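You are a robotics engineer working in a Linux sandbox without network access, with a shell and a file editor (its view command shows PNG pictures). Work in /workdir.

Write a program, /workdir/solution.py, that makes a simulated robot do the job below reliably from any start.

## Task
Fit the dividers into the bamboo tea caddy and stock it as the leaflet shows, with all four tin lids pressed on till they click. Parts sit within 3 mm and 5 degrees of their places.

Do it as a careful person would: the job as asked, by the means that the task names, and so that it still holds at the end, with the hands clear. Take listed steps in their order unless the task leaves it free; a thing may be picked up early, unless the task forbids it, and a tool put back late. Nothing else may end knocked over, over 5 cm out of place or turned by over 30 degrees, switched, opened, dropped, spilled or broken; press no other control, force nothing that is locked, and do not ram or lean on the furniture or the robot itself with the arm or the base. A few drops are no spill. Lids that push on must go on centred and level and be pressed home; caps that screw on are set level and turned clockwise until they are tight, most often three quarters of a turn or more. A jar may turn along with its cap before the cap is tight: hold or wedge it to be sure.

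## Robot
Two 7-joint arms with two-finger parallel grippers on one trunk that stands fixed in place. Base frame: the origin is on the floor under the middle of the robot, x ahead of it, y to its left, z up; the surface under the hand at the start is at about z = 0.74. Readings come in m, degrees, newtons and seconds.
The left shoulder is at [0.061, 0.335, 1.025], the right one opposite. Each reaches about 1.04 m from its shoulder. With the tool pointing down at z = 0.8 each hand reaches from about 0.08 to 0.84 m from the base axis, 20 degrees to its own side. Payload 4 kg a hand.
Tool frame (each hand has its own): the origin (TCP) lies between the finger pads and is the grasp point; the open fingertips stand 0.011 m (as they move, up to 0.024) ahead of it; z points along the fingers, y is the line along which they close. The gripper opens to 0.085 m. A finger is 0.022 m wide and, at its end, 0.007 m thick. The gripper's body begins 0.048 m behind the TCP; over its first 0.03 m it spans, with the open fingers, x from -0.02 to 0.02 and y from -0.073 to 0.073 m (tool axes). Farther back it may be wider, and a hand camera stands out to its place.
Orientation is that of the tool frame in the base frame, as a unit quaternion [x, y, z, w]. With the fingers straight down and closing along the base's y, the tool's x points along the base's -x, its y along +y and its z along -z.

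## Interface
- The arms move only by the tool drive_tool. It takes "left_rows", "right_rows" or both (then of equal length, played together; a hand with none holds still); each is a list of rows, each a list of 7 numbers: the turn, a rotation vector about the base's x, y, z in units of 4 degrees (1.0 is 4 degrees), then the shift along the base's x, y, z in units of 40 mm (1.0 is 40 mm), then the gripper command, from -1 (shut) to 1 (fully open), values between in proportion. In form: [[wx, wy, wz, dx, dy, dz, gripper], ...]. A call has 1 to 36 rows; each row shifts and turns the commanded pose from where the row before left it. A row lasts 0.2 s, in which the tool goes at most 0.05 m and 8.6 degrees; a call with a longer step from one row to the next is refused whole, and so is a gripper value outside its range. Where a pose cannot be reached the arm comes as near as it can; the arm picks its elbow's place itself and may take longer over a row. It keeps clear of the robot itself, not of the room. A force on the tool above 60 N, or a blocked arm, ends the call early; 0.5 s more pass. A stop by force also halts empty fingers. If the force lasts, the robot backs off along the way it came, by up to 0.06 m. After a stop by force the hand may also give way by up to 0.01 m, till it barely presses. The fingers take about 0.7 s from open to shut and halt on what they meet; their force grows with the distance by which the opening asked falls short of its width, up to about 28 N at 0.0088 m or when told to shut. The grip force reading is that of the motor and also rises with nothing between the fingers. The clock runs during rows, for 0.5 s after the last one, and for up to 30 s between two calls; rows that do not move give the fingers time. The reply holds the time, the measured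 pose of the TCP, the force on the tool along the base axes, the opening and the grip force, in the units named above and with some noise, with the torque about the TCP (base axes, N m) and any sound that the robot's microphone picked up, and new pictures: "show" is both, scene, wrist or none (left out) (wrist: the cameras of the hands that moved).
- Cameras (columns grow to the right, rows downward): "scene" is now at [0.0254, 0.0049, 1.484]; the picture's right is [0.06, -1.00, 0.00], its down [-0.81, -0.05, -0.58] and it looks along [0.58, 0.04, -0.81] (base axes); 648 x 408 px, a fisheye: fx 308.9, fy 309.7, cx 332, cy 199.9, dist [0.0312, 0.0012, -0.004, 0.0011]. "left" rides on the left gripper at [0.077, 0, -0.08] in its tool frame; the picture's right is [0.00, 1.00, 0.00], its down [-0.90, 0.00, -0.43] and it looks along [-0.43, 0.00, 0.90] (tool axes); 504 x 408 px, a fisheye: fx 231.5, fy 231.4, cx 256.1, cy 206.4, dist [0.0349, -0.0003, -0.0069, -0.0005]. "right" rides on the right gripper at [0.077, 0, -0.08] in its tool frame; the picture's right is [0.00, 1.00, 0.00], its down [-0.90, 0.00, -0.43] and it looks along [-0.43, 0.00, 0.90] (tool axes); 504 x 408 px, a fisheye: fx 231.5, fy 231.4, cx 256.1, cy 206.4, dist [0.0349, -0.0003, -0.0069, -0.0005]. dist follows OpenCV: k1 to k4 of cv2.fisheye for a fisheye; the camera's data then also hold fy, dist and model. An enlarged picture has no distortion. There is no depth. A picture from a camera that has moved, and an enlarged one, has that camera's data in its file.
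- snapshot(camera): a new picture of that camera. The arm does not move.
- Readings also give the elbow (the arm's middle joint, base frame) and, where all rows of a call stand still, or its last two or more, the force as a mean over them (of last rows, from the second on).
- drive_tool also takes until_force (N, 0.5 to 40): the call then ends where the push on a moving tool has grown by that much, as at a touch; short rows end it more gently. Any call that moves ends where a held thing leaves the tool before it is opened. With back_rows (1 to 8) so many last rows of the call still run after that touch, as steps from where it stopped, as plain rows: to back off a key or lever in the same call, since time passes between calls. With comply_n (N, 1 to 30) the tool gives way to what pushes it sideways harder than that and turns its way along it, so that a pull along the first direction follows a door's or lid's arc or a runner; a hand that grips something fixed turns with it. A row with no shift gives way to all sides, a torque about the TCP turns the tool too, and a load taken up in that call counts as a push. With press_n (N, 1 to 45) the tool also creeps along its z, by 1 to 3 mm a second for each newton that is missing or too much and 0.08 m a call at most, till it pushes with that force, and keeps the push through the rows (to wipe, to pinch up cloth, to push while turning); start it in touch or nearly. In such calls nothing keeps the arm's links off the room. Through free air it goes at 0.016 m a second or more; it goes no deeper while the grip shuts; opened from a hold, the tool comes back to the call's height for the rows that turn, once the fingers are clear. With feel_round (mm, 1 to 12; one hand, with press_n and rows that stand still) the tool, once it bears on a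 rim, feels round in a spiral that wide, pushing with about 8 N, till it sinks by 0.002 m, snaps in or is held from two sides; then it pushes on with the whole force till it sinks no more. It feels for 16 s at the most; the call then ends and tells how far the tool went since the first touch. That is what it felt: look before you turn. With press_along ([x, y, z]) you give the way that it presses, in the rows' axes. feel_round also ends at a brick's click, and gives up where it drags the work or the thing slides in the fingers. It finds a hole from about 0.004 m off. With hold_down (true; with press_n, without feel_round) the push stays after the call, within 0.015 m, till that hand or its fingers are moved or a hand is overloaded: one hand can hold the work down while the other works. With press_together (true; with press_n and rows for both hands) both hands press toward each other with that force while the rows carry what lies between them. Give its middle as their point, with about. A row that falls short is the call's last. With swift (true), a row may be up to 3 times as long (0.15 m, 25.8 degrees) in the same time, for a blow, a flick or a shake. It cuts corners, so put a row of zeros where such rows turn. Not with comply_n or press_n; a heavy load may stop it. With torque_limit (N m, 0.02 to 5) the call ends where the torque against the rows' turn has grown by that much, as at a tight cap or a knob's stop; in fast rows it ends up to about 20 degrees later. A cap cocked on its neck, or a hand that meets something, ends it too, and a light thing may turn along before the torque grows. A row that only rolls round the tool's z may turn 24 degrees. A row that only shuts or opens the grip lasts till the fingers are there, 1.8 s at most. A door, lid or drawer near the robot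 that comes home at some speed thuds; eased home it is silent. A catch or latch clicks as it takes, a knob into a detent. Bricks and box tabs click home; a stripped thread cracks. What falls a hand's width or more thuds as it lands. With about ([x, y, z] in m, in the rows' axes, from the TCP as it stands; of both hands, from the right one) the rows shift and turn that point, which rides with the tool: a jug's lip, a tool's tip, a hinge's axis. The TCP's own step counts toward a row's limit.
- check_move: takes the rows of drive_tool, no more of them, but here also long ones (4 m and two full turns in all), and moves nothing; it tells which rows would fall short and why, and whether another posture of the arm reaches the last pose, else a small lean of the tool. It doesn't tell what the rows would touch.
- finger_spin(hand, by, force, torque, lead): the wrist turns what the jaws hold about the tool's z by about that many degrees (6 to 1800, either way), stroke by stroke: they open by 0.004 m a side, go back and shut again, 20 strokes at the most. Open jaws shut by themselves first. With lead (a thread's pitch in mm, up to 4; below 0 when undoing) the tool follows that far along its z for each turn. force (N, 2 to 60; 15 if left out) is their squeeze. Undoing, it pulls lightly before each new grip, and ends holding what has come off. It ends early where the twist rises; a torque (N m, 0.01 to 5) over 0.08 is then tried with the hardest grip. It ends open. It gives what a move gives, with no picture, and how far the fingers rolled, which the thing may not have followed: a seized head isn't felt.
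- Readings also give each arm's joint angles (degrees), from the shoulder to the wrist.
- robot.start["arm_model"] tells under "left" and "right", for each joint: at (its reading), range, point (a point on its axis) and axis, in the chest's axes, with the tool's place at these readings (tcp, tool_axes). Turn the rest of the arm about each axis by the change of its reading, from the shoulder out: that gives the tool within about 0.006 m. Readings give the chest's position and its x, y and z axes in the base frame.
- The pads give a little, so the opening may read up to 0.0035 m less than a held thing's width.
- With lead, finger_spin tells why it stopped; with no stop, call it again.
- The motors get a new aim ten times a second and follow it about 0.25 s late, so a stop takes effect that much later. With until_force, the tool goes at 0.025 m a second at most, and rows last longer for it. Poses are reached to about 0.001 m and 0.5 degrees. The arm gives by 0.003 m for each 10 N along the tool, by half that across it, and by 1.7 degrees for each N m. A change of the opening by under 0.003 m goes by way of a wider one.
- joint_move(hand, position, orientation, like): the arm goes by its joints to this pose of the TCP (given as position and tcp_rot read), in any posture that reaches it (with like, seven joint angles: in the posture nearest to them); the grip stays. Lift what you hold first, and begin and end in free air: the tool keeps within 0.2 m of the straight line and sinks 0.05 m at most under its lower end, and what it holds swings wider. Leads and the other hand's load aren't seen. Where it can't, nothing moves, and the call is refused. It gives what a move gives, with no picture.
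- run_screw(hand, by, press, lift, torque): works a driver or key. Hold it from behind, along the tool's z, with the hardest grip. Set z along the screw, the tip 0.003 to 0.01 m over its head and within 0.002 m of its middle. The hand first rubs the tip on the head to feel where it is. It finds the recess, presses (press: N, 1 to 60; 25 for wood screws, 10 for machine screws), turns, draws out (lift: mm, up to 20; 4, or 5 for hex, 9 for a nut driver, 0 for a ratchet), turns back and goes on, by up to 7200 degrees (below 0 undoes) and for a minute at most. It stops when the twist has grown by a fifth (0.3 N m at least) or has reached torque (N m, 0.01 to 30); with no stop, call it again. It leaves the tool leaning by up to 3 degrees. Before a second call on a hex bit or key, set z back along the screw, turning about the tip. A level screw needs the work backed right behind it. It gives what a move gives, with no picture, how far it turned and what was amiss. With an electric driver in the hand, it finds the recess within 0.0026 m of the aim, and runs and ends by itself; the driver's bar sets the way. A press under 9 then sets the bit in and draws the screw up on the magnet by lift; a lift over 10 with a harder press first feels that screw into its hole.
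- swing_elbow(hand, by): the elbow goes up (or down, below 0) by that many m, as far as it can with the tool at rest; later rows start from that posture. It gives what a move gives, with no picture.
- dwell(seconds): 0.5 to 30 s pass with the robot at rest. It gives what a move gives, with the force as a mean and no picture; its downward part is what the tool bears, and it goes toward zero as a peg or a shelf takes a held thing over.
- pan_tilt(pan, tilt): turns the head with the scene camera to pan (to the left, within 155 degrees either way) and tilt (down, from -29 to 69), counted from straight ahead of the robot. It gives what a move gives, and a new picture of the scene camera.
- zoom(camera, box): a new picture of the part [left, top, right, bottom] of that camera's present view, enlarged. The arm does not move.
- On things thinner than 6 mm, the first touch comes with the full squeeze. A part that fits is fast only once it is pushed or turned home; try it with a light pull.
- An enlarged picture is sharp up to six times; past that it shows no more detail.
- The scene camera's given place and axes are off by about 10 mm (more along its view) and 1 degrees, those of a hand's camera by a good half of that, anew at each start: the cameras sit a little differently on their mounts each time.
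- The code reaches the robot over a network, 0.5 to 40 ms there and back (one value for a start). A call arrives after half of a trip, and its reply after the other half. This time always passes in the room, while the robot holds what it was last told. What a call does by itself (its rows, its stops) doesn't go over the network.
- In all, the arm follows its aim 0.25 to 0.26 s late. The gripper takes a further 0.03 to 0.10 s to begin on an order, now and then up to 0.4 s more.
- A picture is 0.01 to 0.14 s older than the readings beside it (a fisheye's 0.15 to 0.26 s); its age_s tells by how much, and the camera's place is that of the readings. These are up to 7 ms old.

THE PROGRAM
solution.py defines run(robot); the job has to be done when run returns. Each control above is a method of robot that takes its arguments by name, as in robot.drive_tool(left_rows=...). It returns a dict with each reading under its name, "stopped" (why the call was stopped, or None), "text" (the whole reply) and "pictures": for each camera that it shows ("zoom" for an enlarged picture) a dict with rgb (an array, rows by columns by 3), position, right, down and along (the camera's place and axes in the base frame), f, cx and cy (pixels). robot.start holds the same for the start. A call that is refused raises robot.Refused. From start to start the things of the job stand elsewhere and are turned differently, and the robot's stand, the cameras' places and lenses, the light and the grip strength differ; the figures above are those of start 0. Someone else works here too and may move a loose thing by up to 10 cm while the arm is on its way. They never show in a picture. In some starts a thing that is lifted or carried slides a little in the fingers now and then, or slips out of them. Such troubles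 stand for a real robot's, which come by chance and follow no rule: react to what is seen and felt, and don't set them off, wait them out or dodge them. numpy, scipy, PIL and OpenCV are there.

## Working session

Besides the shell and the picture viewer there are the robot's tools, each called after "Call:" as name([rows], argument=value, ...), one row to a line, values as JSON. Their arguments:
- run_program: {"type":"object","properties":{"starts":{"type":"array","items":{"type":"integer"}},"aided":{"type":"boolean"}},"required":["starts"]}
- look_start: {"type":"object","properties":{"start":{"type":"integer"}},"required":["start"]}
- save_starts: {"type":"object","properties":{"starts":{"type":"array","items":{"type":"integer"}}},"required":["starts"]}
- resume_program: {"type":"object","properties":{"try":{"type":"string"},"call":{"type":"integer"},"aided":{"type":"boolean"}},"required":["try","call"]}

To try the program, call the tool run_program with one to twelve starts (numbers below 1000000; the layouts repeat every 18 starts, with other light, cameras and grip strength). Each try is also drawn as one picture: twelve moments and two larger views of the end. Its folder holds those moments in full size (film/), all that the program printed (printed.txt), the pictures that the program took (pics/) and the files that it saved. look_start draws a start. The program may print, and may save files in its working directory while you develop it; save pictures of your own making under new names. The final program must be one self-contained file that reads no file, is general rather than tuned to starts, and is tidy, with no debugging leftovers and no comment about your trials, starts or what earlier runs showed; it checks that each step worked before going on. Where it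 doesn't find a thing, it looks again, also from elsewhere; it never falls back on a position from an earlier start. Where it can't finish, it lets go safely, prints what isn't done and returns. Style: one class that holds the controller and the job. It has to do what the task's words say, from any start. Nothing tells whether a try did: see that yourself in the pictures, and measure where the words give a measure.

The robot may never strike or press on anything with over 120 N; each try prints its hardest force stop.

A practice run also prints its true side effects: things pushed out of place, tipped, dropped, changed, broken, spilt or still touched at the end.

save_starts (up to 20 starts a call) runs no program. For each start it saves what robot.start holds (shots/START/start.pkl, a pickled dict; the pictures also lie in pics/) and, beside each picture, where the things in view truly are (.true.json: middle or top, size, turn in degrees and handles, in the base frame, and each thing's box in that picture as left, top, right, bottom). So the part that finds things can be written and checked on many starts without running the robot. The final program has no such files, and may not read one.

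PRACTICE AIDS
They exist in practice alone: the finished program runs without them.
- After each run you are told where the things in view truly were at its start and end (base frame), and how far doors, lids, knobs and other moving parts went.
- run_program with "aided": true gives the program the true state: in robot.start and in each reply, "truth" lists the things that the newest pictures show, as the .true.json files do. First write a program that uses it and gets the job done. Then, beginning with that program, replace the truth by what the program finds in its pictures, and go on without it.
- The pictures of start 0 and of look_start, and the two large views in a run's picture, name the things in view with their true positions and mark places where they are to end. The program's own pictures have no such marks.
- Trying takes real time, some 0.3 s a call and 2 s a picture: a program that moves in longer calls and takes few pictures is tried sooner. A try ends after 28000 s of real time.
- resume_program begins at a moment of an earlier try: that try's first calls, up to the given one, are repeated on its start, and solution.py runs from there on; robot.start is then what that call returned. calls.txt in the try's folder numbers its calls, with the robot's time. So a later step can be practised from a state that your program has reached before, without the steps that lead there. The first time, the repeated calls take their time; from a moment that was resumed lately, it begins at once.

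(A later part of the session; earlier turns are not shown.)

```bash
cd /workdir && sed -n 1,470p main.py
```

```text
"""Fits the dividers into the bamboo tea caddy and stocks it as the leaflet shows.

Lengths are in metres and angles in degrees. A thing's frame lies in the middle of its
underside. A hand's frame lies at the TCP, with x toward its camera and z toward the wrist.
A station is a pose of the hand, written as [x, y, z, heading, lean, roll].
"""
from contextlib import suppress
from functools import lru_cache
from types import SimpleNamespace as NS

import cv2
import numpy as np
from scipy.ndimage import gaussian_filter1d
from scipy.optimize import least_squares
from scipy.spatial.transform import Rotation

EX, EY, UP = np.eye(3)
LIFT = np.eye(6)[2]


# ---------------------------------------------------------------- frames

def frame(position=(0, 0, 0), yaw=0., pitch=0., roll=0.):
    (cy, cp, cr), (sy, sp, sr) = (f(np.radians([yaw, pitch, roll])) for f in (np.cos, np.sin))
    x, y, z = position
    return np.array([[cy * cp, cy * sp * sr - sy * cr, cy * sp * cr + sy * sr, x],
                     [sy * cp, sy * sp * sr + cy * cr, sy * sp * cr - cy * sr, y],
                     [-sp, cp * sr, cp * cr, z], [0, 0, 0, 1]])


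def nudge(step):
    """The frame for a small step: three shifts in millimetres, then a rotation vector."""
    F = frame(np.asarray(step[:3]) / 1000)
    F[:3, :3] = Rotation.from_rotvec(step[3:], degrees=True).as_matrix()
    return F


def inverse(F):
    return np.linalg.inv(F)


def apply(F, points):
    return np.asarray(points) @ F[:3, :3].T + F[:3, 3]


def yaw_of(F):
    return np.degrees(np.arctan2(F[1, 0], F[0, 0]))


def tilt_of(F):
    return np.degrees(np.arccos(min(F[2, 2], 1)))


def wrap(angle, period=360):
    return (angle + period / 2) % period - period / 2


def hand_frame(station):
    return frame(station[:3], station[3], -station[4], station[5])


# ---------------------------------------------------------------- shapes
# A wire is an array of edge points, each with its place, its direction and two face normals.
# A point shows as an edge where exactly one of its two faces is turned toward the camera.

def edges(points, along, face=UP, other=-UP):
    return np.stack(np.broadcast_arrays(points, along, face, other), 1).astype(float)


def line(a, b, face=UP, other=-UP, step=.003):
    a, b = np.array(a, float), np.array(b, float)
    length = np.linalg.norm(b - a)
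    n = max(1, round(length / step))
    return edges(a + np.outer((np.arange(n) + .5) / n, b - a), (b - a) / length, face, other)


def rectangle(hx, hy, z, foot=False, step=.003):
    corners = np.array([[hx, -hy, z], [hx, hy, z], [-hx, hy, z], [-hx, -hy, z]])
    return np.vstack([line(a, b, *((out, 0 * UP) if foot else (UP, -UP)), step)
                      for a, b, out in zip(corners, np.roll(corners, -1, 0), (EX, EY, -EX, -EY))])


def circle(r, z, foot=False, x=0., n=60):
    angle = np.arange(n) * 2 * np.pi / n
    out = np.c_[np.cos(angle), np.sin(angle), np.zeros(n)]
    return edges(out * r + [x, 0, z], np.cross(UP, out), *((out, 0 * UP) if foot else (UP, -UP)))


def patch(inner, outer, z):
    return np.vstack([circle(r, z, n=16) for r in np.linspace(inner, outer, 3)])


def posts(hx, hy, top, step):
    return np.vstack([line([a * hx, b * hy, 0], [a * hx, b * hy, top], a * EX, b * EY, step) for a in (1, -1) for b in (1, -1)])


def flanks(r, bottom, top, step=.005):
    out = circle(1, 0, n=72)[:, 0]
    return np.vstack([line(r * (a + b) / 2 + bottom * UP, r * (a + b) / 2 + top * UP, a, b, step)
                      for a, b in zip(out, np.roll(out, 1, 0))])


def placed(wire, F):
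    return np.concatenate([apply(F, wire[:, :1]), wire[:, 1:] @ F[:3, :3].T], 1)


def block(x, y, z, radius=0.):
    """A solid from its three spans; the radius rounds its upright edges."""
    lo, hi = np.sort([x, y, z]).T
    return NS(middle=(lo + hi) / 2, half=(hi - lo) / 2, radius=radius)


def drum(r, bottom, top, x=0.):
    return block((x - r, x + r), (-r, r), (bottom, top), r)


def skin(solid, step):
    """Points all over the surface of a solid."""
    axes = [np.linspace(-h, h, int(np.ceil(2 * h / step)) + 1) for h in solid.half]
    points = np.stack(np.meshgrid(*axes), -1).reshape(-1, 3)
    points = points[np.isclose(abs(points), solid.half).any(1)]
    if solid.radius:
        points[:, :2] *= solid.radius / np.maximum(np.linalg.norm(points[:, :2], axis=1, keepdims=True), solid.radius)
    return points + solid.middle


def distance(points, F, solid):
    """How far each point lies outside a solid of a thing at F."""
    q = abs(apply(inverse(F), points) - solid.middle) - solid.half + [solid.radius, solid.radius, 0]
    side = np.hypot(*np.maximum(q[:, :2], 0).T) + np.minimum(q[:, :2].max(1), 0) - solid.radius
    return np.hypot(np.maximum(side, 0), np.maximum(q[:, 2], 0)) + np.minimum(np.maximum(side, q[:, 2]), 0)


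# ---------------------------------------------------------------- the robot

SHOULDER = {'left': np.array([.06, .33, 1.025]), 'right': np.array([.06, -.33, 1.025])}
OTHER, SIDE = {'left': 'right', 'right': 'left'}, {'left': 1, 'right': -1}
UPPER_ARM, FOREARM, HAND = .4208, .3143, .3095
REACH = .722                 # shoulder to wrist, a little short of the straight arm
POSTURE = [-50, 15, 0, 90, 0, 75, 0]
OPEN = .085
TOOL = np.diag([1., -1., -1., 1.])
HAND_BODY = [block((-.02, .02), (-.073, .073), (.05, .095)), drum(.0375, .09, .13), drum(.048, .13, .31),
             block((-.056, -.03), (-.018, .018), (.078, .125)), block((.03, .098), (-.018, .018), (.076, .12)),
             block((0, .08), (-.045, .045), (.13, .17))]


def fingertip(gap):
    """How far the fingertips stand ahead of the TCP."""
    return np.sqrt(.0575 ** 2 - (gap / 2 - .0057) ** 2) - .033


def fingers(gap):
    tip, inner = -fingertip(gap), gap / 2
    return [block((-x, x), (side * y0, side * y1), (z0, z1)) for side in (1, -1) for x, y0, y1, z0, z1 in (
        (.011, inner, inner + .008, tip, tip + .04), (.011, inner, inner + .014, tip + .006, tip + .045),
        (.018, inner, inner + .033, tip + .042, tip + .065), (.02, 0, inner + .033, .049, .09))]


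@lru_cache
def hand_skin(*gaps):
    return np.vstack([skin(s, .008) for gap in gaps for s in fingers(gap)] + [skin(s, .016) for s in HAND_BODY])


def wrist_of(station):
    return apply(hand_frame(station), HAND * UP)


def bearing(hand, point):
    x, y, _ = point - SHOULDER[hand]
    return np.degrees(np.arctan2(y, x))


def station_of(hand, F):
    ahead = bearing(hand, apply(F, HAND * UP))
    lean, roll = np.degrees([np.arcsin(np.clip(F[2, 0], -1, 1)), np.arctan2(F[2, 1], F[2, 2])])
    return np.array([*F[:3, 3], ahead + wrap(yaw_of(F) - ahead), lean, roll])


def within_reach(hand, station):
    """The station, drawn in level toward the shoulder as far as the arm needs."""
    arm = wrist_of(station) - SHOULDER[hand]
    excess = 1 - np.sqrt(REACH ** 2 - arm[2] ** 2) / np.hypot(*arm[:2])
    return station - np.r_[arm[:2] * max(excess, 0), 0, 0, 0, 0]


def strain(hand, station):
    """How near a station is to the limits of the arm; infinite beyond them. The hand has to droop from the forearm."""
    wrist = wrist_of(station)
    arm = wrist - SHOULDER[hand]
    length, twist = np.linalg.norm(arm), abs(station[3] - bearing(hand, wrist))
    if not .28 < length < REACH + 1e-6 or twist > 150 or wrist[0] < .22:
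        return np.inf
    slope = np.arcsin(arm[2] / length) - np.arccos((FOREARM ** 2 + length ** 2 - UPPER_ARM ** 2) / (2 * FOREARM * length))
    forearm = frame(yaw=bearing(hand, wrist), pitch=-np.degrees(slope))
    back, _, droop = np.degrees(np.arcsin(hand_frame(station)[:3, 2] @ forearm[:3, :3] * (1 - 1e-9)))
    if back > 20 or droop < 8:
        return np.inf
    return (twist / 150) ** 4 + max(length - .69, .38 - length, 0) / .04 + max(25 - droop, 0) / 10


def column(hand, station, top):
    """The way up from a station to a height: straight while the arm reaches, then drawn in."""
    heights = np.linspace(station[2], max(top, station[2]), int(max(top - station[2], 0) / .012) + 2)
    return [within_reach(hand, np.r_[station[:2], z, station[3:]]) for z in heights]


def blend(a, b, t, pull=0.):
    """A station between two others. The wrist goes straight, or in a bow pulled toward the robot."""
    station = a + t * (b - a)
    station[:2] += (wrist_of(a) + t * (wrist_of(b) - wrist_of(a)) - wrist_of(station))[:2]
    station[0] -= pull * np.sin(np.pi * t)
    return station


def paced(way, step, eased=False):
    """Stations along a way, one for each row, at most a step apart."""
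    way = np.array(way)
    moves = np.diff(way, axis=0)
    rows = np.maximum(np.linalg.norm(moves[:, :3], axis=1) / step, (np.hypot(moves[:, 3], moves[:, 4]) + abs(moves[:, 5])) / 8)
    done = np.r_[0, np.cumsum(rows + 1e-9)]
    count = int(done[-1] * 1.34) + 2 if eased else int(done[-1]) + 1
    t = np.arange(1, count + 1) / count
    if eased:
        t = np.where(t < .25, 8 / 3 * t ** 2, np.where(t > .75, 1 - 8 / 3 * (1 - t) ** 2, 4 / 3 * t - 1 / 6))
    return list(np.stack([np.interp(t * done[-1], done, values) for values in way.T], 1))


# ---------------------------------------------------------------- the things
# A colour is (hue, hue tolerance, least and most saturation, least and most brightness).
# A cue is (wire, colour, sign): a level wire that lies on an edge (no colour), on that colour, or off it.

TABLE = .74
RIM, FLOOR, PITCH, RING, LID_SEAT = .044, .008, .069, .174, .0565
BROWN, WALNUT, POWDER = (23, 12, .25, .7, .2, .68), (20, 14, .28, 1, 0, .62), (15, 14, .2, .65, .1, .5)
WHITE, STEEL, STICKS = (0, 180, 0, .18, .72, 1), (0, 180, 0, .16, .3, 1), (40, 8, .27, .7, .1, .9)


def cue(wire, colour=None, sign=1):
    return NS(wire=wire, colour=colour, sign=sign)


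def tin(body, powder):
    rim = np.vstack([circle(.0285, .062), circle(.0255, .062)])
    return NS(family='tin', play=True, turn=0, height=.062, width=.057, depth=.015, squeeze=.01, offsets=[0], solids=[drum(.0285, 0, .062)],
              cues=[cue(rim), cue(circle(.027, .062), body), cue(patch(.004, .014, .052), powder)],
              wire=np.vstack([rim, circle(.0285, 0, True), flanks(.0285, 0, .062)]))


def packet(colour):
    half, height = .0274, .115
    top = rectangle(half, half, height)
    return NS(family='packet', play=True, turn=90, height=height, width=.056, depth=.028, squeeze=.007, offsets=[0],
              solids=[block((-.028, .028), (-.028, .028), (0, height))], cues=[cue(top), cue(patch(.008, .024, height), colour)],
              wire=np.vstack([top, rectangle(half, half, 0, True), posts(half, half, height, .005)]))


def divider(half, offsets, slots):
    top = rectangle(half, .0025, .044)
    cues = [cue(top), cue(line([-half, 0, .044], [half, 0, .044]), BROWN), cue(line([-half, 0, .02], [half, 0, .02]), WALNUT)]
    for side in (1, -1):
        cues += [cue(line([side * (half + a), 0, .044], [side * (half + a + .012), 0, .044]), WALNUT, sign) for a, sign in ((-.014, 1), (.004, -1))]
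    ends = [line([x, -.0012, .044], [x, .0012, .044], step=.0004) for x in (half, -half, *slots)]
    return NS(family='divider', play=False, turn=180, height=.044, width=.005, depth=.022, squeeze=.01, offsets=offsets, cues=cues,
              solids=[block((-half, half), (-.0025, .0025), (0, .044))],
              wire=np.vstack([top, rectangle(half, .0025, 0, True), posts(half, .0025, .044, .0015), *ends]))


def lid(family='lid', z=0.):
    top = circle(.0285, z + .0075)
    return NS(family=family, play=True, turn=0, height=z + .023, width=.018, depth=.0125, squeeze=.01, offsets=[0],
              solids=[drum(.0285, 0, z + .0075), drum(.009, z + .0075, z + .023)],
              cues=[cue(top), cue(circle(.009, z + .02)), cue(patch(.002, .006, z + .02), BROWN), cue(patch(.018, .025, z + .0075), STEEL)],
              wire=np.vstack([top, flanks(.009, z + .01, z + .021, .002)]))


def pot():
    return NS(family='pot', play=False, turn=0, height=.098, width=.04, depth=.056, squeeze=.01, offsets=[0],
              solids=[drum(.02, 0, .06), drum(.013, .06, .098)],
              cues=[cue(circle(.0115, .097)), cue(circle(.0195, .06)), cue(patch(.003, .011, .097), STICKS), cue(patch(.002, .009, .08), STICKS),
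                    cue(circle(.0165, .06), (0, 180, 0, 1, 0, .45))],
              wire=np.vstack([circle(.019, .06), circle(.0115, .097, n=30), circle(.0197, 0, True), flanks(.0197, 0, .06)]))


def caddy():
    rim = np.vstack([rectangle(.1455, .0765, RIM, step=.004), rectangle(.1355, .0665, RIM, step=.004)])
    walls = [block((s * .1355, s * .1455), (-.0765, .0765), (0, RIM)) for s in (1, -1)]
    walls += [block((-.1455, .1455), (s * .0665, s * .0765), (0, RIM)) for s in (1, -1)]
    bamboo = np.vstack([rectangle(.14, .071, RIM), rectangle(.1, .03, RIM)])
    return NS(family='caddy', turn=180, wire=rim, cues=[cue(rim), cue(bamboo, (37, 13, .35, .85, .4, 1))],
              ring=np.vstack([circle(.021, .023, x=RING), circle(.0257, .026, x=RING)]),
              solids=[*walls, block((-.1355, .1355), (-.0665, .0665), (0, FLOOR)), drum(.026, 0, .026, RING)])


def leaflet():
    def across(t):
        return line([.147 * t, -.2125, .005 + .265 * t], [.147 * t, .2125, .005 + .265 * t], step=.006)
    sides = [line([0, y, .005], [.147, y, .27], step=.006) for y in (-.2125, .2125)]
    return NS(family='leaflet', turn=360, wire=np.vstack([across(0), across(1), *sides]),
              cues=[cue(across(0)), cue(across(1))] + [cue(across(t), WHITE) for t in (.3, .6, .95)],
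              solids=[block((.147 * k / 8, .16), (-.215, .215), (.27 * k / 8, .27 * (k + 1) / 8)) for k in range(8)])


KINDS = {
    'caddy': caddy(), 'leaflet': leaflet(),
    'red packet': packet((0, 10, .55, 1, .4, 1)), 'green packet': packet((128, 22, .45, 1, .25, 1)),
    'yellow packet': packet((52, 12, .55, 1, .6, 1)), 'purple packet': packet((275, 22, .4, 1, .3, 1)),
    'black tin': tin((0, 180, 0, .4, 0, .3), POWDER), 'blue tin': tin((218, 16, .22, 1, .2, 1), (0, 180, 0, .2, .65, 1)),
    'orange tin': tin((21, 8, .5, 1, .4, 1), POWDER), 'pink tin': tin((-8, 18, .17, .6, .5, 1), (45, 40, 0, .33, .65, 1)),
    'lid': lid(), 'shut tin': lid('tin', LID_SEAT), 'stirrer pot': pot(),
    'long divider': divider(.139, [0], [x + d for x in (-PITCH, PITCH) for d in (-.004, .004)]),
    'short divider': divider(.07, [.024, -.024], []),
}

# The leaflet's steps in their order: the part, what takes it, and where. The caddy's x points at its ring.
CELLS = PITCH * np.array([-1.5, -.5, .5, 1.5])
TINS = [f'{colour} tin' for colour in ('black', 'blue', 'orange', 'pink')]
PACKETS = [f'{colour} packet' for colour in ('red', 'green', 'yellow', 'purple')]
STEPS = [('long divider', 'caddy', frame([0, 0, FLOOR])),
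         *[('short divider', 'caddy', frame([x, 0, FLOOR], 90)) for x in (-PITCH, 0, PITCH)],
         *[(name, 'caddy', frame([x, -PITCH / 2, FLOOR])) for name, x in zip(TINS, CELLS)],
         *[('lid', name, frame([0, 0, LID_SEAT])) for name in TINS],
         *[(name, 'caddy', frame([x, PITCH / 2, FLOOR])) for name, x in zip(PACKETS, CELLS)],
         ('stirrer pot', 'caddy', frame([RING, 0, FLOOR]))]


def new_thing(name, F=None):
    """F is where it stands. Once it is in the caddy, place is where it sits there and goal where it belongs."""
    return NS(name=name, kind=KINDS[name], F=F, place=None, goal=None)


# ---------------------------------------------------------------- pictures

def project(view, points, camera=None):
    F = view.F if camera is None else camera
    v = (points - F[:3, 3]) @ F[:3, :3]
    if view.dist is None:
        return v[..., :2] / np.maximum(v[..., 2:], 1e-3) * view.f + view.c
    r = np.hypot(v[..., 0], v[..., 1]) + 1e-12
    angle = np.arctan2(r, v[..., 2])
    bent = angle * np.polyval([*view.dist[::-1], 1], np.minimum(angle ** 2, 2))
    return v[..., :2] * (bent / r)[..., None] * view.f + view.c


def sample(image, pixels):
    grid = pixels.reshape(len(pixels), -1, 2).astype(np.float32)
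    return cv2.remap(image, grid, None, cv2.INTER_LINEAR, borderMode=cv2.BORDER_REPLICATE).reshape(*pixels.shape[:-1], -1)


def visible(view, points, solids, margin):
    """Which points lie in the picture, hidden neither by the fingers nor by the solids."""
    pixels = project(view, points)
    seen = (pixels > 5).all(1) & (pixels < np.array(view.rgb.shape[1::-1]) - 6).all(1)
    if view.dist is not None:
        seen &= np.hypot(*(pixels - view.c).T) < 1.06 * view.f[0]
    for F, solid, grow in [(*s, 0) for s in view.fingers] + [(*s, margin) for s in solids]:
        into = inverse(F)
        eye = apply(into, view.F[:3, 3])
        ray = apply(into, points[seen]) - eye + 1e-9
        a, b = ((solid.middle + s * (solid.half + grow) - eye) / ray for s in (1, -1))
        enter, leave = np.minimum(a, b).max(1), np.maximum(a, b).min(1)
        seen[seen] = (enter > leave) | (enter > 1) | (leave < 0)
    return seen


def trace(view, wire, F, spread, solids, margin):
    """Where a wire's edges should show in a view, and how each of the six small steps shifts them."""
    points, along, face, other = placed(wire, F).swapaxes(0, 1)
    eye = view.F[:3, 3] - points
    keep = ((face * eye).sum(1) > 0) != ((other * eye).sum(1) > 0)
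    keep[keep] = visible(view, points[keep], solids, margin)
    if keep.sum() < 8:
        return None
    local, pixels = wire[keep, 0], project(view, points[keep])
    tangent = project(view, points[keep] + along[keep] * 1e-4) - pixels
    tangent /= np.linalg.norm(tangent, axis=1, keepdims=True) + 1e-12
    normal = tangent[:, ::-1] * [1, -1]
    shifts = [((project(view, apply(F @ nudge(step), local)) - pixels) * normal).sum(1) * 100 for step in np.diag(spread) / 100]
    return NS(view=view, local=local, pixels=pixels, tangent=tangent, normal=normal, shifts=np.stack(shifts, 1))


def contrast(track, reach):
    """The strength of an edge across each traced point, at every half pixel out to the reach."""
    across = np.arange(-2 * reach - 2, 2 * reach + 3)[:, None, None] / 2
    beside = np.array([[-1.5], [0], [1.5]])
    pixels = track.pixels[:, None, None] + across * track.normal[:, None, None] + beside * track.tangent[:, None, None]
    colours = sample(track.view.rgb, pixels).mean(2)
    return np.linalg.norm(colours[:, 4:] - colours[:, :-4], axis=2)


def nearest_edges(strength, guess):
    """For each point, the offset in pixels of the edge nearest to the guess, and its weight."""
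    offsets = (np.arange(strength.shape[1]) - strength.shape[1] // 2) / 2
    inner = strength[:, 1:-1]
    peak = (inner >= strength[:, 2:]) & (inner > strength[:, :-2])
    i = (peak * inner * np.exp(-((offsets[1:-1] - guess[:, None]) / 2.1) ** 2)).argmax(1)
    k = np.arange(len(strength))
    a, b, c = strength[k, i], strength[k, i + 1], strength[k, i + 2]
    found = offsets[i + 1] + np.clip((a - c) / np.minimum(a - 2 * b + c, -1e-6) / 4, -.5, .5)
    return found, peak[k, i] * b ** 2 / (b ** 2 + 150) / (1 + ((found - guess) / .6) ** 2)


def best_step(strength, shifts, reach):
    """A coarse-to-fine random search for the step that lays most points on edges."""
    random = np.random.default_rng(0)
    every = len(strength) // 400 + 1
    gain, shifts = strength[::every] / (strength[::every] + 20), shifts[::every]
    pool = np.zeros((1, 6))
    for scale, count in ((1.2, 4000), (.5, 2000), (.25, 1500), (.12, 1000), (.06, 600), (.03, 600)):
        blurred = gaussian_filter1d(gain, np.clip(scale * reach / 4, .5, 4), axis=1)
        pool = np.vstack([pool, random.choice(pool, count) + scale * random.normal(size=(count, 6)) * shifts.any(0)])
        index = np.clip(2 * (pool @ shifts.T + reach) + .5, 0, 4 * reach).astype(int)
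        score = blurred[np.arange(len(gain)), index].mean(1) - .002 * (pool ** 2).sum(1)
        pool = pool[np.argsort(-score)[:25]]
    return pool[0]


def fit(wire, F, views, spread, solids=(), margin=.002):
    """Lays a wire on the edges in the views. The spread is how far off F may be, as a step of nudge."""
    spread, total = np.array(spread, float), np.zeros(6)
    for stage in range(3):
        tracks = [t for t in (trace(v, wire, F, spread, list(solids), margin) for v in views) if t]
        if not tracks:
            return NS(F=F, quality=0., count=0, tracks=[])
        shifts = np.vstack([t.shifts for t in tracks])
        reach = 5 if stage else int(np.clip(3 * np.linalg.norm(shifts, axis=1).max(), 5, 70))
        strength = np.vstack([contrast(t, reach) for t in tracks])
        step = np.zeros(6) if stage else best_step(strength, shifts, reach)
        for _ in range(4):
            found, weight = nearest_edges(strength, shifts @ step)
            step = np.linalg.solve(shifts.T @ (shifts * weight[:, None]) + np.eye(6), shifts.T @ (weight * found) - total)
        total += step
        F = F @ nudge(step * spread)
    cuts = np.cumsum([len(t.local) for t in tracks])[:-1]
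    for t, offset, w in zip(tracks, np.split(found, cuts), np.split(weight, cuts)):
        t.found, t.weight = t.pixels + offset[:, None] * t.normal, w
    return NS(F=F, quality=weight.mean(), count=len(weight), tracks=tracks)


def gains_for(views):
    """The gains that undo a camera's exposure and colour cast. Floor and fingers, the dark things, are a warm grey."""
    pixels = np.vstack([v.raw[::2, ::2].reshape(-1, 3) for v in views]).astype(np.float32)
    dark = pixels[(pixels.min(1) > 15) & (pixels.max(1) < 110)]
    return (1.06, 1, .9) / np.median(dark / dark[:, 1:2], axis=0) * 190 / np.percentile(pixels[:, 1], 85)


def develop(view, gains):
    view.rgb = np.minimum(view.raw * gains, 255).astype(np.float32)
    return view


def likeness(hsv, colour):
    hue, tolerance, s0, s1, v0, v1 = colour
    h, s, v = np.moveaxis(hsv, -1, 0)
    off = np.maximum.reduce([(abs(wrap(h - hue)) - tolerance) / 8, (s0 - s) / .1, (s - s1) / .1, (v0 - v) / .1, (v - v1) / .1])
    return np.clip(1 - off, 0, 1)


def level_grid(area, z, cell):
    y, x = np.mgrid[area[1]:area[3]:cell, area[0]:area[2]:cell]
    return np.dstack([x, y, np.full_like(x, z)])


def from_above(view, grid, solids):
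    """A view redrawn on a level grid: each cell's weight, its colour, and its edge as a doubled angle."""
    coarse = grid[1::3, 1::3]
    eye = view.F[:3, 3] - coarse
    weight = np.clip(eye[..., 2] / np.linalg.norm(eye, axis=2) - .3, 0, 1) ** 3
    weight[weight > 0] *= visible(view, coarse[weight > 0], solids, .006)
    rgb = sample(view.rgb, project(view, grid))
```

```bash
cd /workdir && sed -n 470,880p main.py
```

```text
    rgb = sample(view.rgb, project(view, grid))
    gx, gy = cv2.Scharr(rgb, -1, 1, 0) / 16, cv2.Scharr(rgb, -1, 0, 1) / 16
    edge = np.dstack([(gx * gx - gy * gy).sum(2), 2 * (gx * gy).sum(2)])
    weight = cv2.resize(weight.astype(np.float32), grid.shape[1::-1], interpolation=cv2.INTER_NEAREST_EXACT)
    return NS(weight=weight[..., None], hsv=cv2.cvtColor(rgb / 255, cv2.COLOR_RGB2HSV),
              edge=edge / (np.linalg.norm(edge, axis=2, keepdims=True) + 600))


def evidence(cues, views, area, z, solids, cell):
    """Yields each cue with a level map of what speaks for it in all the views. What none of them shows counts one half."""
    for height in {c.wire[0, 0, 2] for c in cues}:
        level = [c for c in cues if c.wire[0, 0, 2] == height]
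        grid, total, sums = level_grid(area, z + height, cell), 1e-4, [0.] * len(level)
        for view in views:
            seen = from_above(view, grid, solids)
            total = total + seen.weight
            for i, c in enumerate(level):
                sums[i] += seen.weight * (c.sign * (likeness(seen.hsv, c.colour)[..., None] - .5) if c.colour else seen.edge)
        for c, summed in zip(level, sums):
            yield c, .5 + summed / total if c.colour else np.dstack([.5e-4 / total, summed / total])


def search(kind, views, area, z, solids=(), cell=.002, yaws=None, count=1):
    """The likeliest places of a kind of thing in an area, best first."""
    maps = list(evidence(kind.cues, views, area, z, list(solids), cell))
    size = max(np.hypot(*c.wire[:, 0, :2].T).max() for c in kind.cues)
    r, best, best_yaw = int(size / cell) + 2, 0., 0.
    for yaw in np.arange(0, max(kind.turn, 1), np.degrees(1.5 * cell / size)) if yaws is None else yaws:
        score = 1.
        for c, layers in maps:
            at = np.round(apply(frame(yaw=yaw), c.wire[:, 0]) / cell).astype(int) + r
            tx, ty, _ = apply(frame(yaw=yaw), c.wire[:, 1]).T
            match = 0.
            for layer, value in zip(cv2.split(layers), (1., ty * ty - tx * tx, -2 * tx * ty)):
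                kernel = np.zeros((2 * r + 1, 2 * r + 1), np.float32)
                np.add.at(kernel, (at[:, 1], at[:, 0]), value / len(at))
                match = match + cv2.filter2D(layer, -1, kernel, borderType=cv2.BORDER_CONSTANT)
            score = score * np.maximum(match, 0)
        best, best_yaw = np.maximum(best, score), np.where(score > best, yaw, best_yaw)
    places, grid = [], level_grid(area, z, cell)
    for _ in range(count):
        peak = np.unravel_index(best.argmax(), best.shape)
        places.append(NS(score=best[peak] ** (1 / len(maps)), F=frame(grid[peak], best_yaw[peak])))
        best[np.linalg.norm(grid - grid[peak], axis=2) < .025] = 0
    return places


def around(F, radius):
    x, y = F[:2, 3]
    return x - radius, y - radius, x + radius, y + radius


def grasp_of(kind, lean, offset):
    """The hand's frame in the frame of a thing that it grips from above."""
    slope = np.sin(np.radians(lean))
    tip = [offset + .008 * slope, 0, kind.height - kind.depth + .011 * abs(slope)]
    return frame(tip, pitch=-lean) @ frame(fingertip(kind.width) * UP)


# ---------------------------------------------------------------- the job

class TeaCaddyJob:
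    """A step that fails raises RuntimeError and is tried again; a thing that is nowhere raises LookupError."""

    LEANS = (0, 10, 20, 30, 40)
    CLEAR = .145              # over the table: what moves above this passes over everything but the leaflet
    RISE = .052               # straight travel that frees a part from the caddy, or the fingers from a part
    ALLOWED = .002            # a part that is farther off its place is centred again
    TABLE_AREA = (.2, -.74, 1.1, .84)

    def __init__(self, robot):
        self.robot = robot
        self.now = robot.start
        self.mount = {camera: np.eye(4) for camera in ('left', 'right', 'scene')}
        self.gap = {hand: OPEN for hand in SHOULDER}
        self.gains, self.aim, self.parked = {}, {}, set()
        self.table = TABLE
        self.things = []
        self.caddy = self.held = self.lost = None

    # ------------------------------------------------------------ moving

    def pose(self, hand):
        F = frame(self.now[hand + '_position'])
        F[:3, :3] = Rotation.from_quat(self.now[hand + '_tcp_rot']).as_matrix()
        return F @ TOOL

    def station(self, hand):
        return station_of(hand, self.aim[hand])

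    def drive(self, hand, stations, rest=0, **options):
        """Sends one row for each station, and rows of rest after them. False if the move was cut short."""
        grip, rows, aims = 2 * self.gap[hand] / OPEN - 1, [], [self.aim[hand]]
        for station in stations:
            aim, goal = aims[-1].copy(), hand_frame(station)
            shift = np.round(goal[:3, 3] - aim[:3, 3], 4)
            turn = np.round(Rotation.from_matrix(goal[:3, :3] @ aim[:3, :3].T).as_rotvec(degrees=True), 1)
            aim[:3, 3] += shift
            aim[:3, :3] = Rotation.from_rotvec(turn, degrees=True).as_matrix() @ aim[:3, :3]
            aims.append(aim)
            rows.append([*turn / 4, *shift / .04, grip])
        rows += [[0, 0, 0, 0, 0, 0, grip]] * rest
        self.parked.discard(hand)
        for first in range(0, len(rows), 36):
            self.now = self.robot.drive_tool(**{hand + '_rows': rows[first:first + 36]}, **options)
            self.aim[hand], pose, stop = aims[min(first + 36, len(stations))], self.pose(hand), self.now['stopped']
            if stop and 'now the measured one' in stop:
                self.aim[hand] = pose
            elif stop:
                self.aim[hand] = min(aims, key=lambda aim: abs(aim[2, 3] - pose[2, 3]))
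                self.aim[hand][2, 3] = pose[2, 3]
            self.check_grip()
            if stop:
                return False
        return True

    def check_grip(self):
        held = self.held
        if held and self.now[held.hand + '_finger_gap'] < held.least_gap:
            held.thing.F = self.pose(held.hand) @ held.F
            self.lost, self.held = held, None
            raise RuntimeError(f'the {held.thing.name} slipped out of the fingers')

    def move(self, hand, way, step=.04, rest=0):
        """Moves through free air, by way of the stations. At rest, a miss beyond the usual scatter is allowed for."""
        if not self.drive(hand, paced([self.station(hand), *way], step, eased=True), rest):
            raise RuntimeError(f"the {hand} hand was stopped on its way: {self.now['stopped']}")
        miss = inverse(self.aim[hand]) @ self.pose(hand)
        shift, turn = miss[:3, 3] * 1000, Rotation.from_matrix(miss[:3, :3]).as_rotvec(degrees=True)
        if np.linalg.norm(shift) > 20:
            self.aim[hand] = self.pose(hand)
            raise RuntimeError(f'the {hand} hand fell short')
        if rest:
            self.aim[hand] = self.aim[hand] @ nudge(np.r_[shift - shift.clip(-1, 1), turn - turn.clip(-.45, .45)])

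    def feel(self, hand, way, force, step=.004):
        """Moves slowly and stops at a touch. True if nothing was touched."""
        return self.drive(hand, paced([self.station(hand), *way], step), until_force=force)

    def set_gap(self, hand, gap):
        self.gap[hand] = float(np.clip(gap, 0, OPEN))
        self.drive(hand, [], rest=4)

    def holds(self, hand):
        return self.held is not None and self.held.hand == hand

    def safe_height(self, hand):
        return self.table + self.CLEAR + (max(-self.held.F[2, 3], .025) if self.holds(hand) else .025)

    def rise(self, hand, rest=0):
        if self.station(hand)[2] < self.safe_height(hand) - .005:
            self.move(hand, column(hand, self.station(hand), self.safe_height(hand))[1:], .02, rest)

    def travel(self, hand, station, alone=True):
        """Goes to a station, from a natural posture if the hand is empty. If alone, the other arm is parked first."""
        if alone:
            self.park(OTHER[hand])
        if not self.holds(hand) and self.wound_up(hand):
            self.park(hand)
        self.cross(hand, station)

    def cross(self, hand, station):
        """Goes to a station high over the table and round the leaflet."""
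        self.rise(hand)
        start, tall = self.station(hand), self.solids(only='leaflet')
        points = np.vstack([hand_skin(self.gap[hand]), self.held.skin]) if self.holds(hand) else hand_skin(self.gap[hand])
        for pull in (0, .06, .12, .2, .3):
            way = [blend(start, station, t, pull) for t in np.linspace(0, 1, 25)[1:]]
            if all(self.crowding(apply(hand_frame(s), points), tall) < 2 for s in way[:-1]):
                return self.move(hand, way, rest=3)
        raise RuntimeError('the leaflet is in the way')

    def wound_up(self, hand, limit=55):
        _, shoulder, upper_arm, _, forearm, wrist, _ = self.now[hand + '_joint angles']
        return abs(upper_arm) > limit or abs(forearm) > limit + 20 or shoulder < -10 or wrist < 5

    def park(self, hand):
        """Takes an empty hand out to its own side, and unwinds the arm there if its posture has drifted."""
        if hand in self.parked:
            return
        station = np.array([.3, .62 * SIDE[hand], 1.08, 50 * SIDE[hand], 0, 0])
        if hand in self.aim:
            with suppress(RuntimeError):
                self.cross(hand, station)
        if hand not in self.aim or self.wound_up(hand, 25) or np.linalg.norm(self.pose(hand)[:3, 3] - station[:3]) > .02:
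            for lean in (0, 45, 80):
                F = hand_frame(station) @ frame(HAND * UP, pitch=-lean) @ frame(-HAND * UP)
                with suppress(self.robot.Refused):
                    turn = Rotation.from_matrix((F @ TOOL)[:3, :3]).as_quat()
                    self.now = self.robot.joint_move(hand=hand, position=list(F[:3, 3]), orientation=list(turn), like=POSTURE)
                    break
            self.aim[hand] = self.pose(hand)
            self.move(hand, [station])
        self.parked.add(hand)

    # ------------------------------------------------------------ seeing

    def look(self, camera):
        picture = self.robot.snapshot(camera=camera)['pictures'][camera]
        given = frame(picture['position'])
        given[:3, :3] = Rotation.from_matrix(np.c_[picture['right'], picture['down'], picture['along']]).as_matrix()
        own = [] if camera == 'scene' else [(self.pose(camera), s) for s in fingers(max(self.now[camera + '_finger_gap'], 0))]
        view = NS(camera=camera, raw=np.asarray(picture['rgb']), given=given, F=given @ self.mount[camera], fingers=own,
                  f=np.array([picture['f'], picture['fy']]), c=np.array([picture['cx'], picture['cy']]), dist=picture['dist'])
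        return develop(view, self.gains[camera] if camera in self.gains else gains_for([view]))

    def solids(self, *without, only=None):
        return [(t.F, s) for t in self.things if not any(t is w for w in without) and only in (None, t.name) for s in t.kind.solids]

    def look_down(self, hand, spots, height, heading):
        """Pictures straight down from over some spots, or from as near to them as the arm and the leaflet allow."""
        views = []
        for spot in spots:
            station = within_reach(hand, np.r_[spot, self.table + height, heading, 25, 0])
            while self.crowding(apply(hand_frame(station), hand_skin(OPEN)), self.solids(only='leaflet')):
                station[0] -= .03
            self.travel(hand, station)
            views.append(self.look(hand))
        return views

    def overview(self, hand, heading=0):
        """Pictures of this hand's half of the table."""
        return self.look_down(hand, np.array([[.36, .5], [.74, .48], [.74, .16], [.36, .16]]) * [1, SIDE[hand]], .31, heading)

    def views_round(self, F):
        """Pictures from four sides of a place, with the nearer hand."""
        hand = self.nearer_hand(F)
        spots = F[:2, 3] + np.array([[-.14, -.1], [.07, -.1], [.07, .1], [-.14, .1]])
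        return self.look_down(hand, np.maximum(spots, [.36, -1]), .18, bearing(hand, F[:3, 3]) / 2)

    @staticmethod
    def nearer_hand(F):
        return min(SHOULDER, key=lambda hand: np.linalg.norm(F[:3, 3] - SHOULDER[hand]))

    def caddy_views(self, hand):
        """Pictures of the caddy from five sides."""
        middle, views = apply(self.caddy.F, RIM * UP), []
        for turn, lean, span in ((-100, 5, .24), (-45, 25, .28), (0, 15, .2), (45, 0, .27), (100, 15, .23)):
            heading = bearing(hand, middle) + turn
            place = middle + apply(frame(yaw=heading, pitch=-lean), [span / 4 - .077, 0, span - .08])
            place[2] = max(place[2], self.table + self.CLEAR + .04)
            self.travel(hand, within_reach(hand, np.r_[place, heading, lean, 0]))
            views.append(self.look(hand))
        return views

    def calibrate(self, camera, views, fixed=None):
        """Finds how a camera sits on its mount from its pictures of the caddy's rim. Returns the caddy's frame."""
        kind = self.caddy.kind
        yaws = yaw_of(self.caddy.F) + np.arange(-8, 9, 2)
        found = [search(kind, [v], around(self.caddy.F, .24), self.table, cell=.004, yaws=yaws)[0] for v in views]
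        fits = [fit(kind.wire, f.F, [v], [4, 4, 8, .7, .7, 1.5]) for f, v in zip(found, views)]
        base = max(fits, key=lambda f: f.quality).F if fixed is None else fixed
        base, x = frame([*base[:2, 3], self.table], yaw_of(base)), np.zeros(10)
        free = float(fixed is None)

        def caddy_at(x):
            return base @ nudge(free * np.r_[x[:3], 0, 0, x[3]])

        def errors(x):
            misses = []
            for f in fits:
                for t in f.tracks * bool(f.quality > .7 * max(g.quality for g in fits)):
                    miss = project(t.view, apply(caddy_at(x), t.local), t.view.given @ nudge(x[4:])) - t.found
                    misses.append((miss * t.normal).sum(1) * np.sqrt(t.weight))
            return np.concatenate([*misses, x / [100, 100, 3, 30, 30, 30, 30, 3, 3, 3]])

        for scale in (2, .3, .3):
            x = least_squares(errors, x, loss='cauchy', f_scale=scale).x
            residue = np.median(abs(errors(x)))
            self.mount[camera] = nudge(x[4:])
            for v in views:
                v.F = v.given @ self.mount[camera]
            fits = [fit(kind.wire, caddy_at(x), [v], [1.5, 1.5, 1.5, .2, .2, .3]) for v in views]
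        if residue > .3 or min(f.quality for f in fits) < .3 or abs(base[2, 3] + free * x[2] / 1000 - TABLE) > .015:
            raise RuntimeError(f'the {camera} camera does not see the caddy in one place')
        return max((caddy_at(x) @ frame(yaw=turn) for turn in (0, 180)), key=lambda F: fit(kind.ring, F, views, [.5, .5, 1, 0, 0, 0]).quality)

    def find_caddy(self):
        for pan, tilt in ((0, 48), (25, 55), (-25, 55)):
            self.robot.pan_tilt(pan=pan, tilt=tilt)
            self.robot.dwell(seconds=.5)
            found, = search(KINDS['caddy'], [self.look('scene')], self.TABLE_AREA, self.table, cell=.004)
            if found.score > .62:
                return found.F
        raise LookupError('the caddy is not to be seen')

    def survey(self):
        """Calibrates the cameras on the empty caddy, then finds the leaflet and every part."""
        for hand in SHOULDER:
            self.park(hand)
        self.caddy = new_thing('caddy', self.find_caddy())
        self.things, views = [self.caddy], []
        for hand in SHOULDER:
            wide = self.overview(hand)
            self.gains[hand] = gains_for(wide)
            close = self.caddy_views(hand)
            self.caddy.F = self.calibrate(hand, close)
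            self.table = self.caddy.F[2, 3]
            for v in wide:
                develop(v, self.gains[hand]).F = v.given @ self.mount[hand]
            views += wide + close
            self.park(hand)
        scene = self.look('scene')
        self.calibrate('scene', [scene], fixed=self.caddy.F)
        found, = search(KINDS['leaflet'], [scene], (.4, -.7, 1.3, .7), self.table, cell=.006, yaws=np.arange(-30, 31, 2))
        if found.score > .52:
            F = fit(KINDS['leaflet'].wire, found.F, views, [12, 12, 0, 0, 0, 2]).F
            self.things.append(new_thing('leaflet', F))
        needed = [step[0] for step in STEPS]
        for name in sorted(needed, key=list(KINDS).index):
            thing = new_thing(name)
            if not self.locate(thing, views, self.TABLE_AREA):
                views = self.seek(thing)
            self.things.append(thing)
        return True

    def locate(self, thing, views, area):
        """Looks for a thing standing in an area and, if it is there, takes its place from the views."""
        kind, others, best = thing.kind, self.solids(thing), 0.
        for place in search(kind, views, area, self.table + .002, others, .003 if kind.family == 'divider' else .002, count=5):
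            if place.score > (.72 if kind.family == 'divider' else .58):
                result = fit(kind.wire, place.F, views, [2, 2, 2, 0, 0, 2 * bool(kind.turn)], others)
                if result.quality > .35 and place.score * result.quality > best:
                    thing.F, best = result.F, place.score * result.quality
        return best > 0

    def seek(self, thing):
        """Looks over the whole table again, from other sides. Returns the pictures that show the thing."""
        for heading in (35, -35):
            views = self.overview('left', heading) + self.overview('right', -heading)
            if self.locate(thing, views, self.TABLE_AREA):
                return views
        raise LookupError(f'the {thing.name} is not to be seen standing anywhere')

    def in_its_place(self, thing, view):
        """Whether the view shows a thing where it is believed to be; None if that place is hidden."""
        kind, others = thing.kind, self.solids(thing)
        outline = apply(thing.F, kind.cues[0].wire[:, 0])
        eye = view.F[:3, 3] - outline.mean(0)
        if eye[2] < .6 * np.linalg.norm(eye) or visible(view, outline, others, .006).mean() < .6:
            return None
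        result = fit(kind.wire, thing.F, [view], [1, 1, 1, 0, 0, 1], others)
        if result.quality > .55 and np.linalg.norm((result.F - thing.F)[:2, 3]) < .005:
            return True
        size = np.linalg.norm(outline - outline.mean(0), axis=1).max()
        places = search(kind, [view], around(thing.F, size + .03), thing.F[2, 3], others, yaws=[yaw_of(thing.F)], count=3)
        return any(p.score > .55 and np.linalg.norm((p.F - thing.F)[:2, 3]) < .008 for p in places)

    def follow_moved(self, view):
        """Finds the loose parts again that the view no longer shows in their places. True if there were any."""
        moved = False
        for thing in self.loose():
            if self.in_its_place(thing, view) is False:
                before = thing.F
                if self.locate(thing, [view], around(before, .15 + thing.kind.solids[0].half[0])):
                    moved |= np.linalg.norm((thing.F - before)[:2, 3]) > .005 or abs(wrap(yaw_of(thing.F) - yaw_of(before), thing.kind.turn or 1)) > 5
        return moved

    def stocked(self):
        return [t for t in self.things if t.place is not None]

    def loose(self):
        return [t for t in self.things[1:] if t.name != 'leaflet' and t.place is None and not (self.held and t is self.held.thing)]

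    def fit_caddy(self, view, spread):
        """Lays the caddy's rim, together with the top edges of what is in it, on a view."""
        caddy = self.caddy
        wire = np.vstack([caddy.kind.wire, *[placed(t.kind.cues[0].wire, t.place) for t in self.stocked()]])
        return fit(wire, caddy.F, [view], [spread, spread, .7, .1, .1, spread / 3], self.solids(), margin=-.001)

    def move_caddy(self, F):
        self.caddy.F = frame(F[:3, 3], yaw_of(F))
        for thing in self.stocked():
            thing.F = self.caddy.F @ thing.place

    def follow_caddy(self, *views):
        """Takes the caddy's place from the first view; the others help if it has to be searched for."""
        caddy, result = self.caddy, self.fit_caddy(views[0], 2)
        if result.quality < .35:
            before, others = caddy.F, self.solids(caddy, *self.stocked())
            found, = search(caddy.kind, views, around(before, .3), self.table, others, .003, yaw_of(before) + np.arange(-60, 61, 1.5))
            self.move_caddy(found.F)
            result = self.fit_caddy(views[0], 3)
            if result.quality < .35:
                self.move_caddy(before)
                raise RuntimeError('the caddy is not where it was')
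        self.move_caddy(result.F)

    def watch(self, hand, F):
        """Posts the free hand beside the other one, where it sees a part on its way to F from the side."""
        posts, axis = [], np.outer(np.linspace(0, HAND, 8), UP)
        busy = np.vstack([apply(G, axis) for G in (self.pose(OTHER[hand]), F @ inverse(self.held.F))])
        for angle in SIDE[hand] * np.arange(50, 181, 10):
            out = frame(yaw=angle)[:3, 0]
            for lean in (55, 45, 35):
                station = np.r_[F[:2, 3] + .26 * out[:2], self.table + self.CLEAR + .26 - .004 * lean, angle - SIDE[hand] * 180, lean, 0]
                apart = np.linalg.norm(apply(hand_frame(station), axis)[:, None] - busy, axis=2).min()
                near = self.crowding(apply(hand_frame(station), hand_skin(OPEN)), self.solids(only='leaflet')) + max(.24 - apart, 0) / .01
                posts.append((strain(hand, station) + near + 5 * (out @ F[:3, 0]) ** 2 - lean / 30, station))
        self.travel(hand, min(posts, key=lambda post: post[0])[1], alone=False)

    def inspect(self, base):
        """Measures how the held part sits in the fingers and, in the same pictures, where its base is."""
        held, caddy, thing = self.held, self.caddy, self.held.thing
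        views, pose = [self.look(held.hand)], self.pose(held.hand)
        thing.F = pose @ held.F
        if base:
            side = self.look(OTHER[held.hand])
            side.fingers += views[0].fingers
            views.append(side)
            self.follow_caddy(*views)
```

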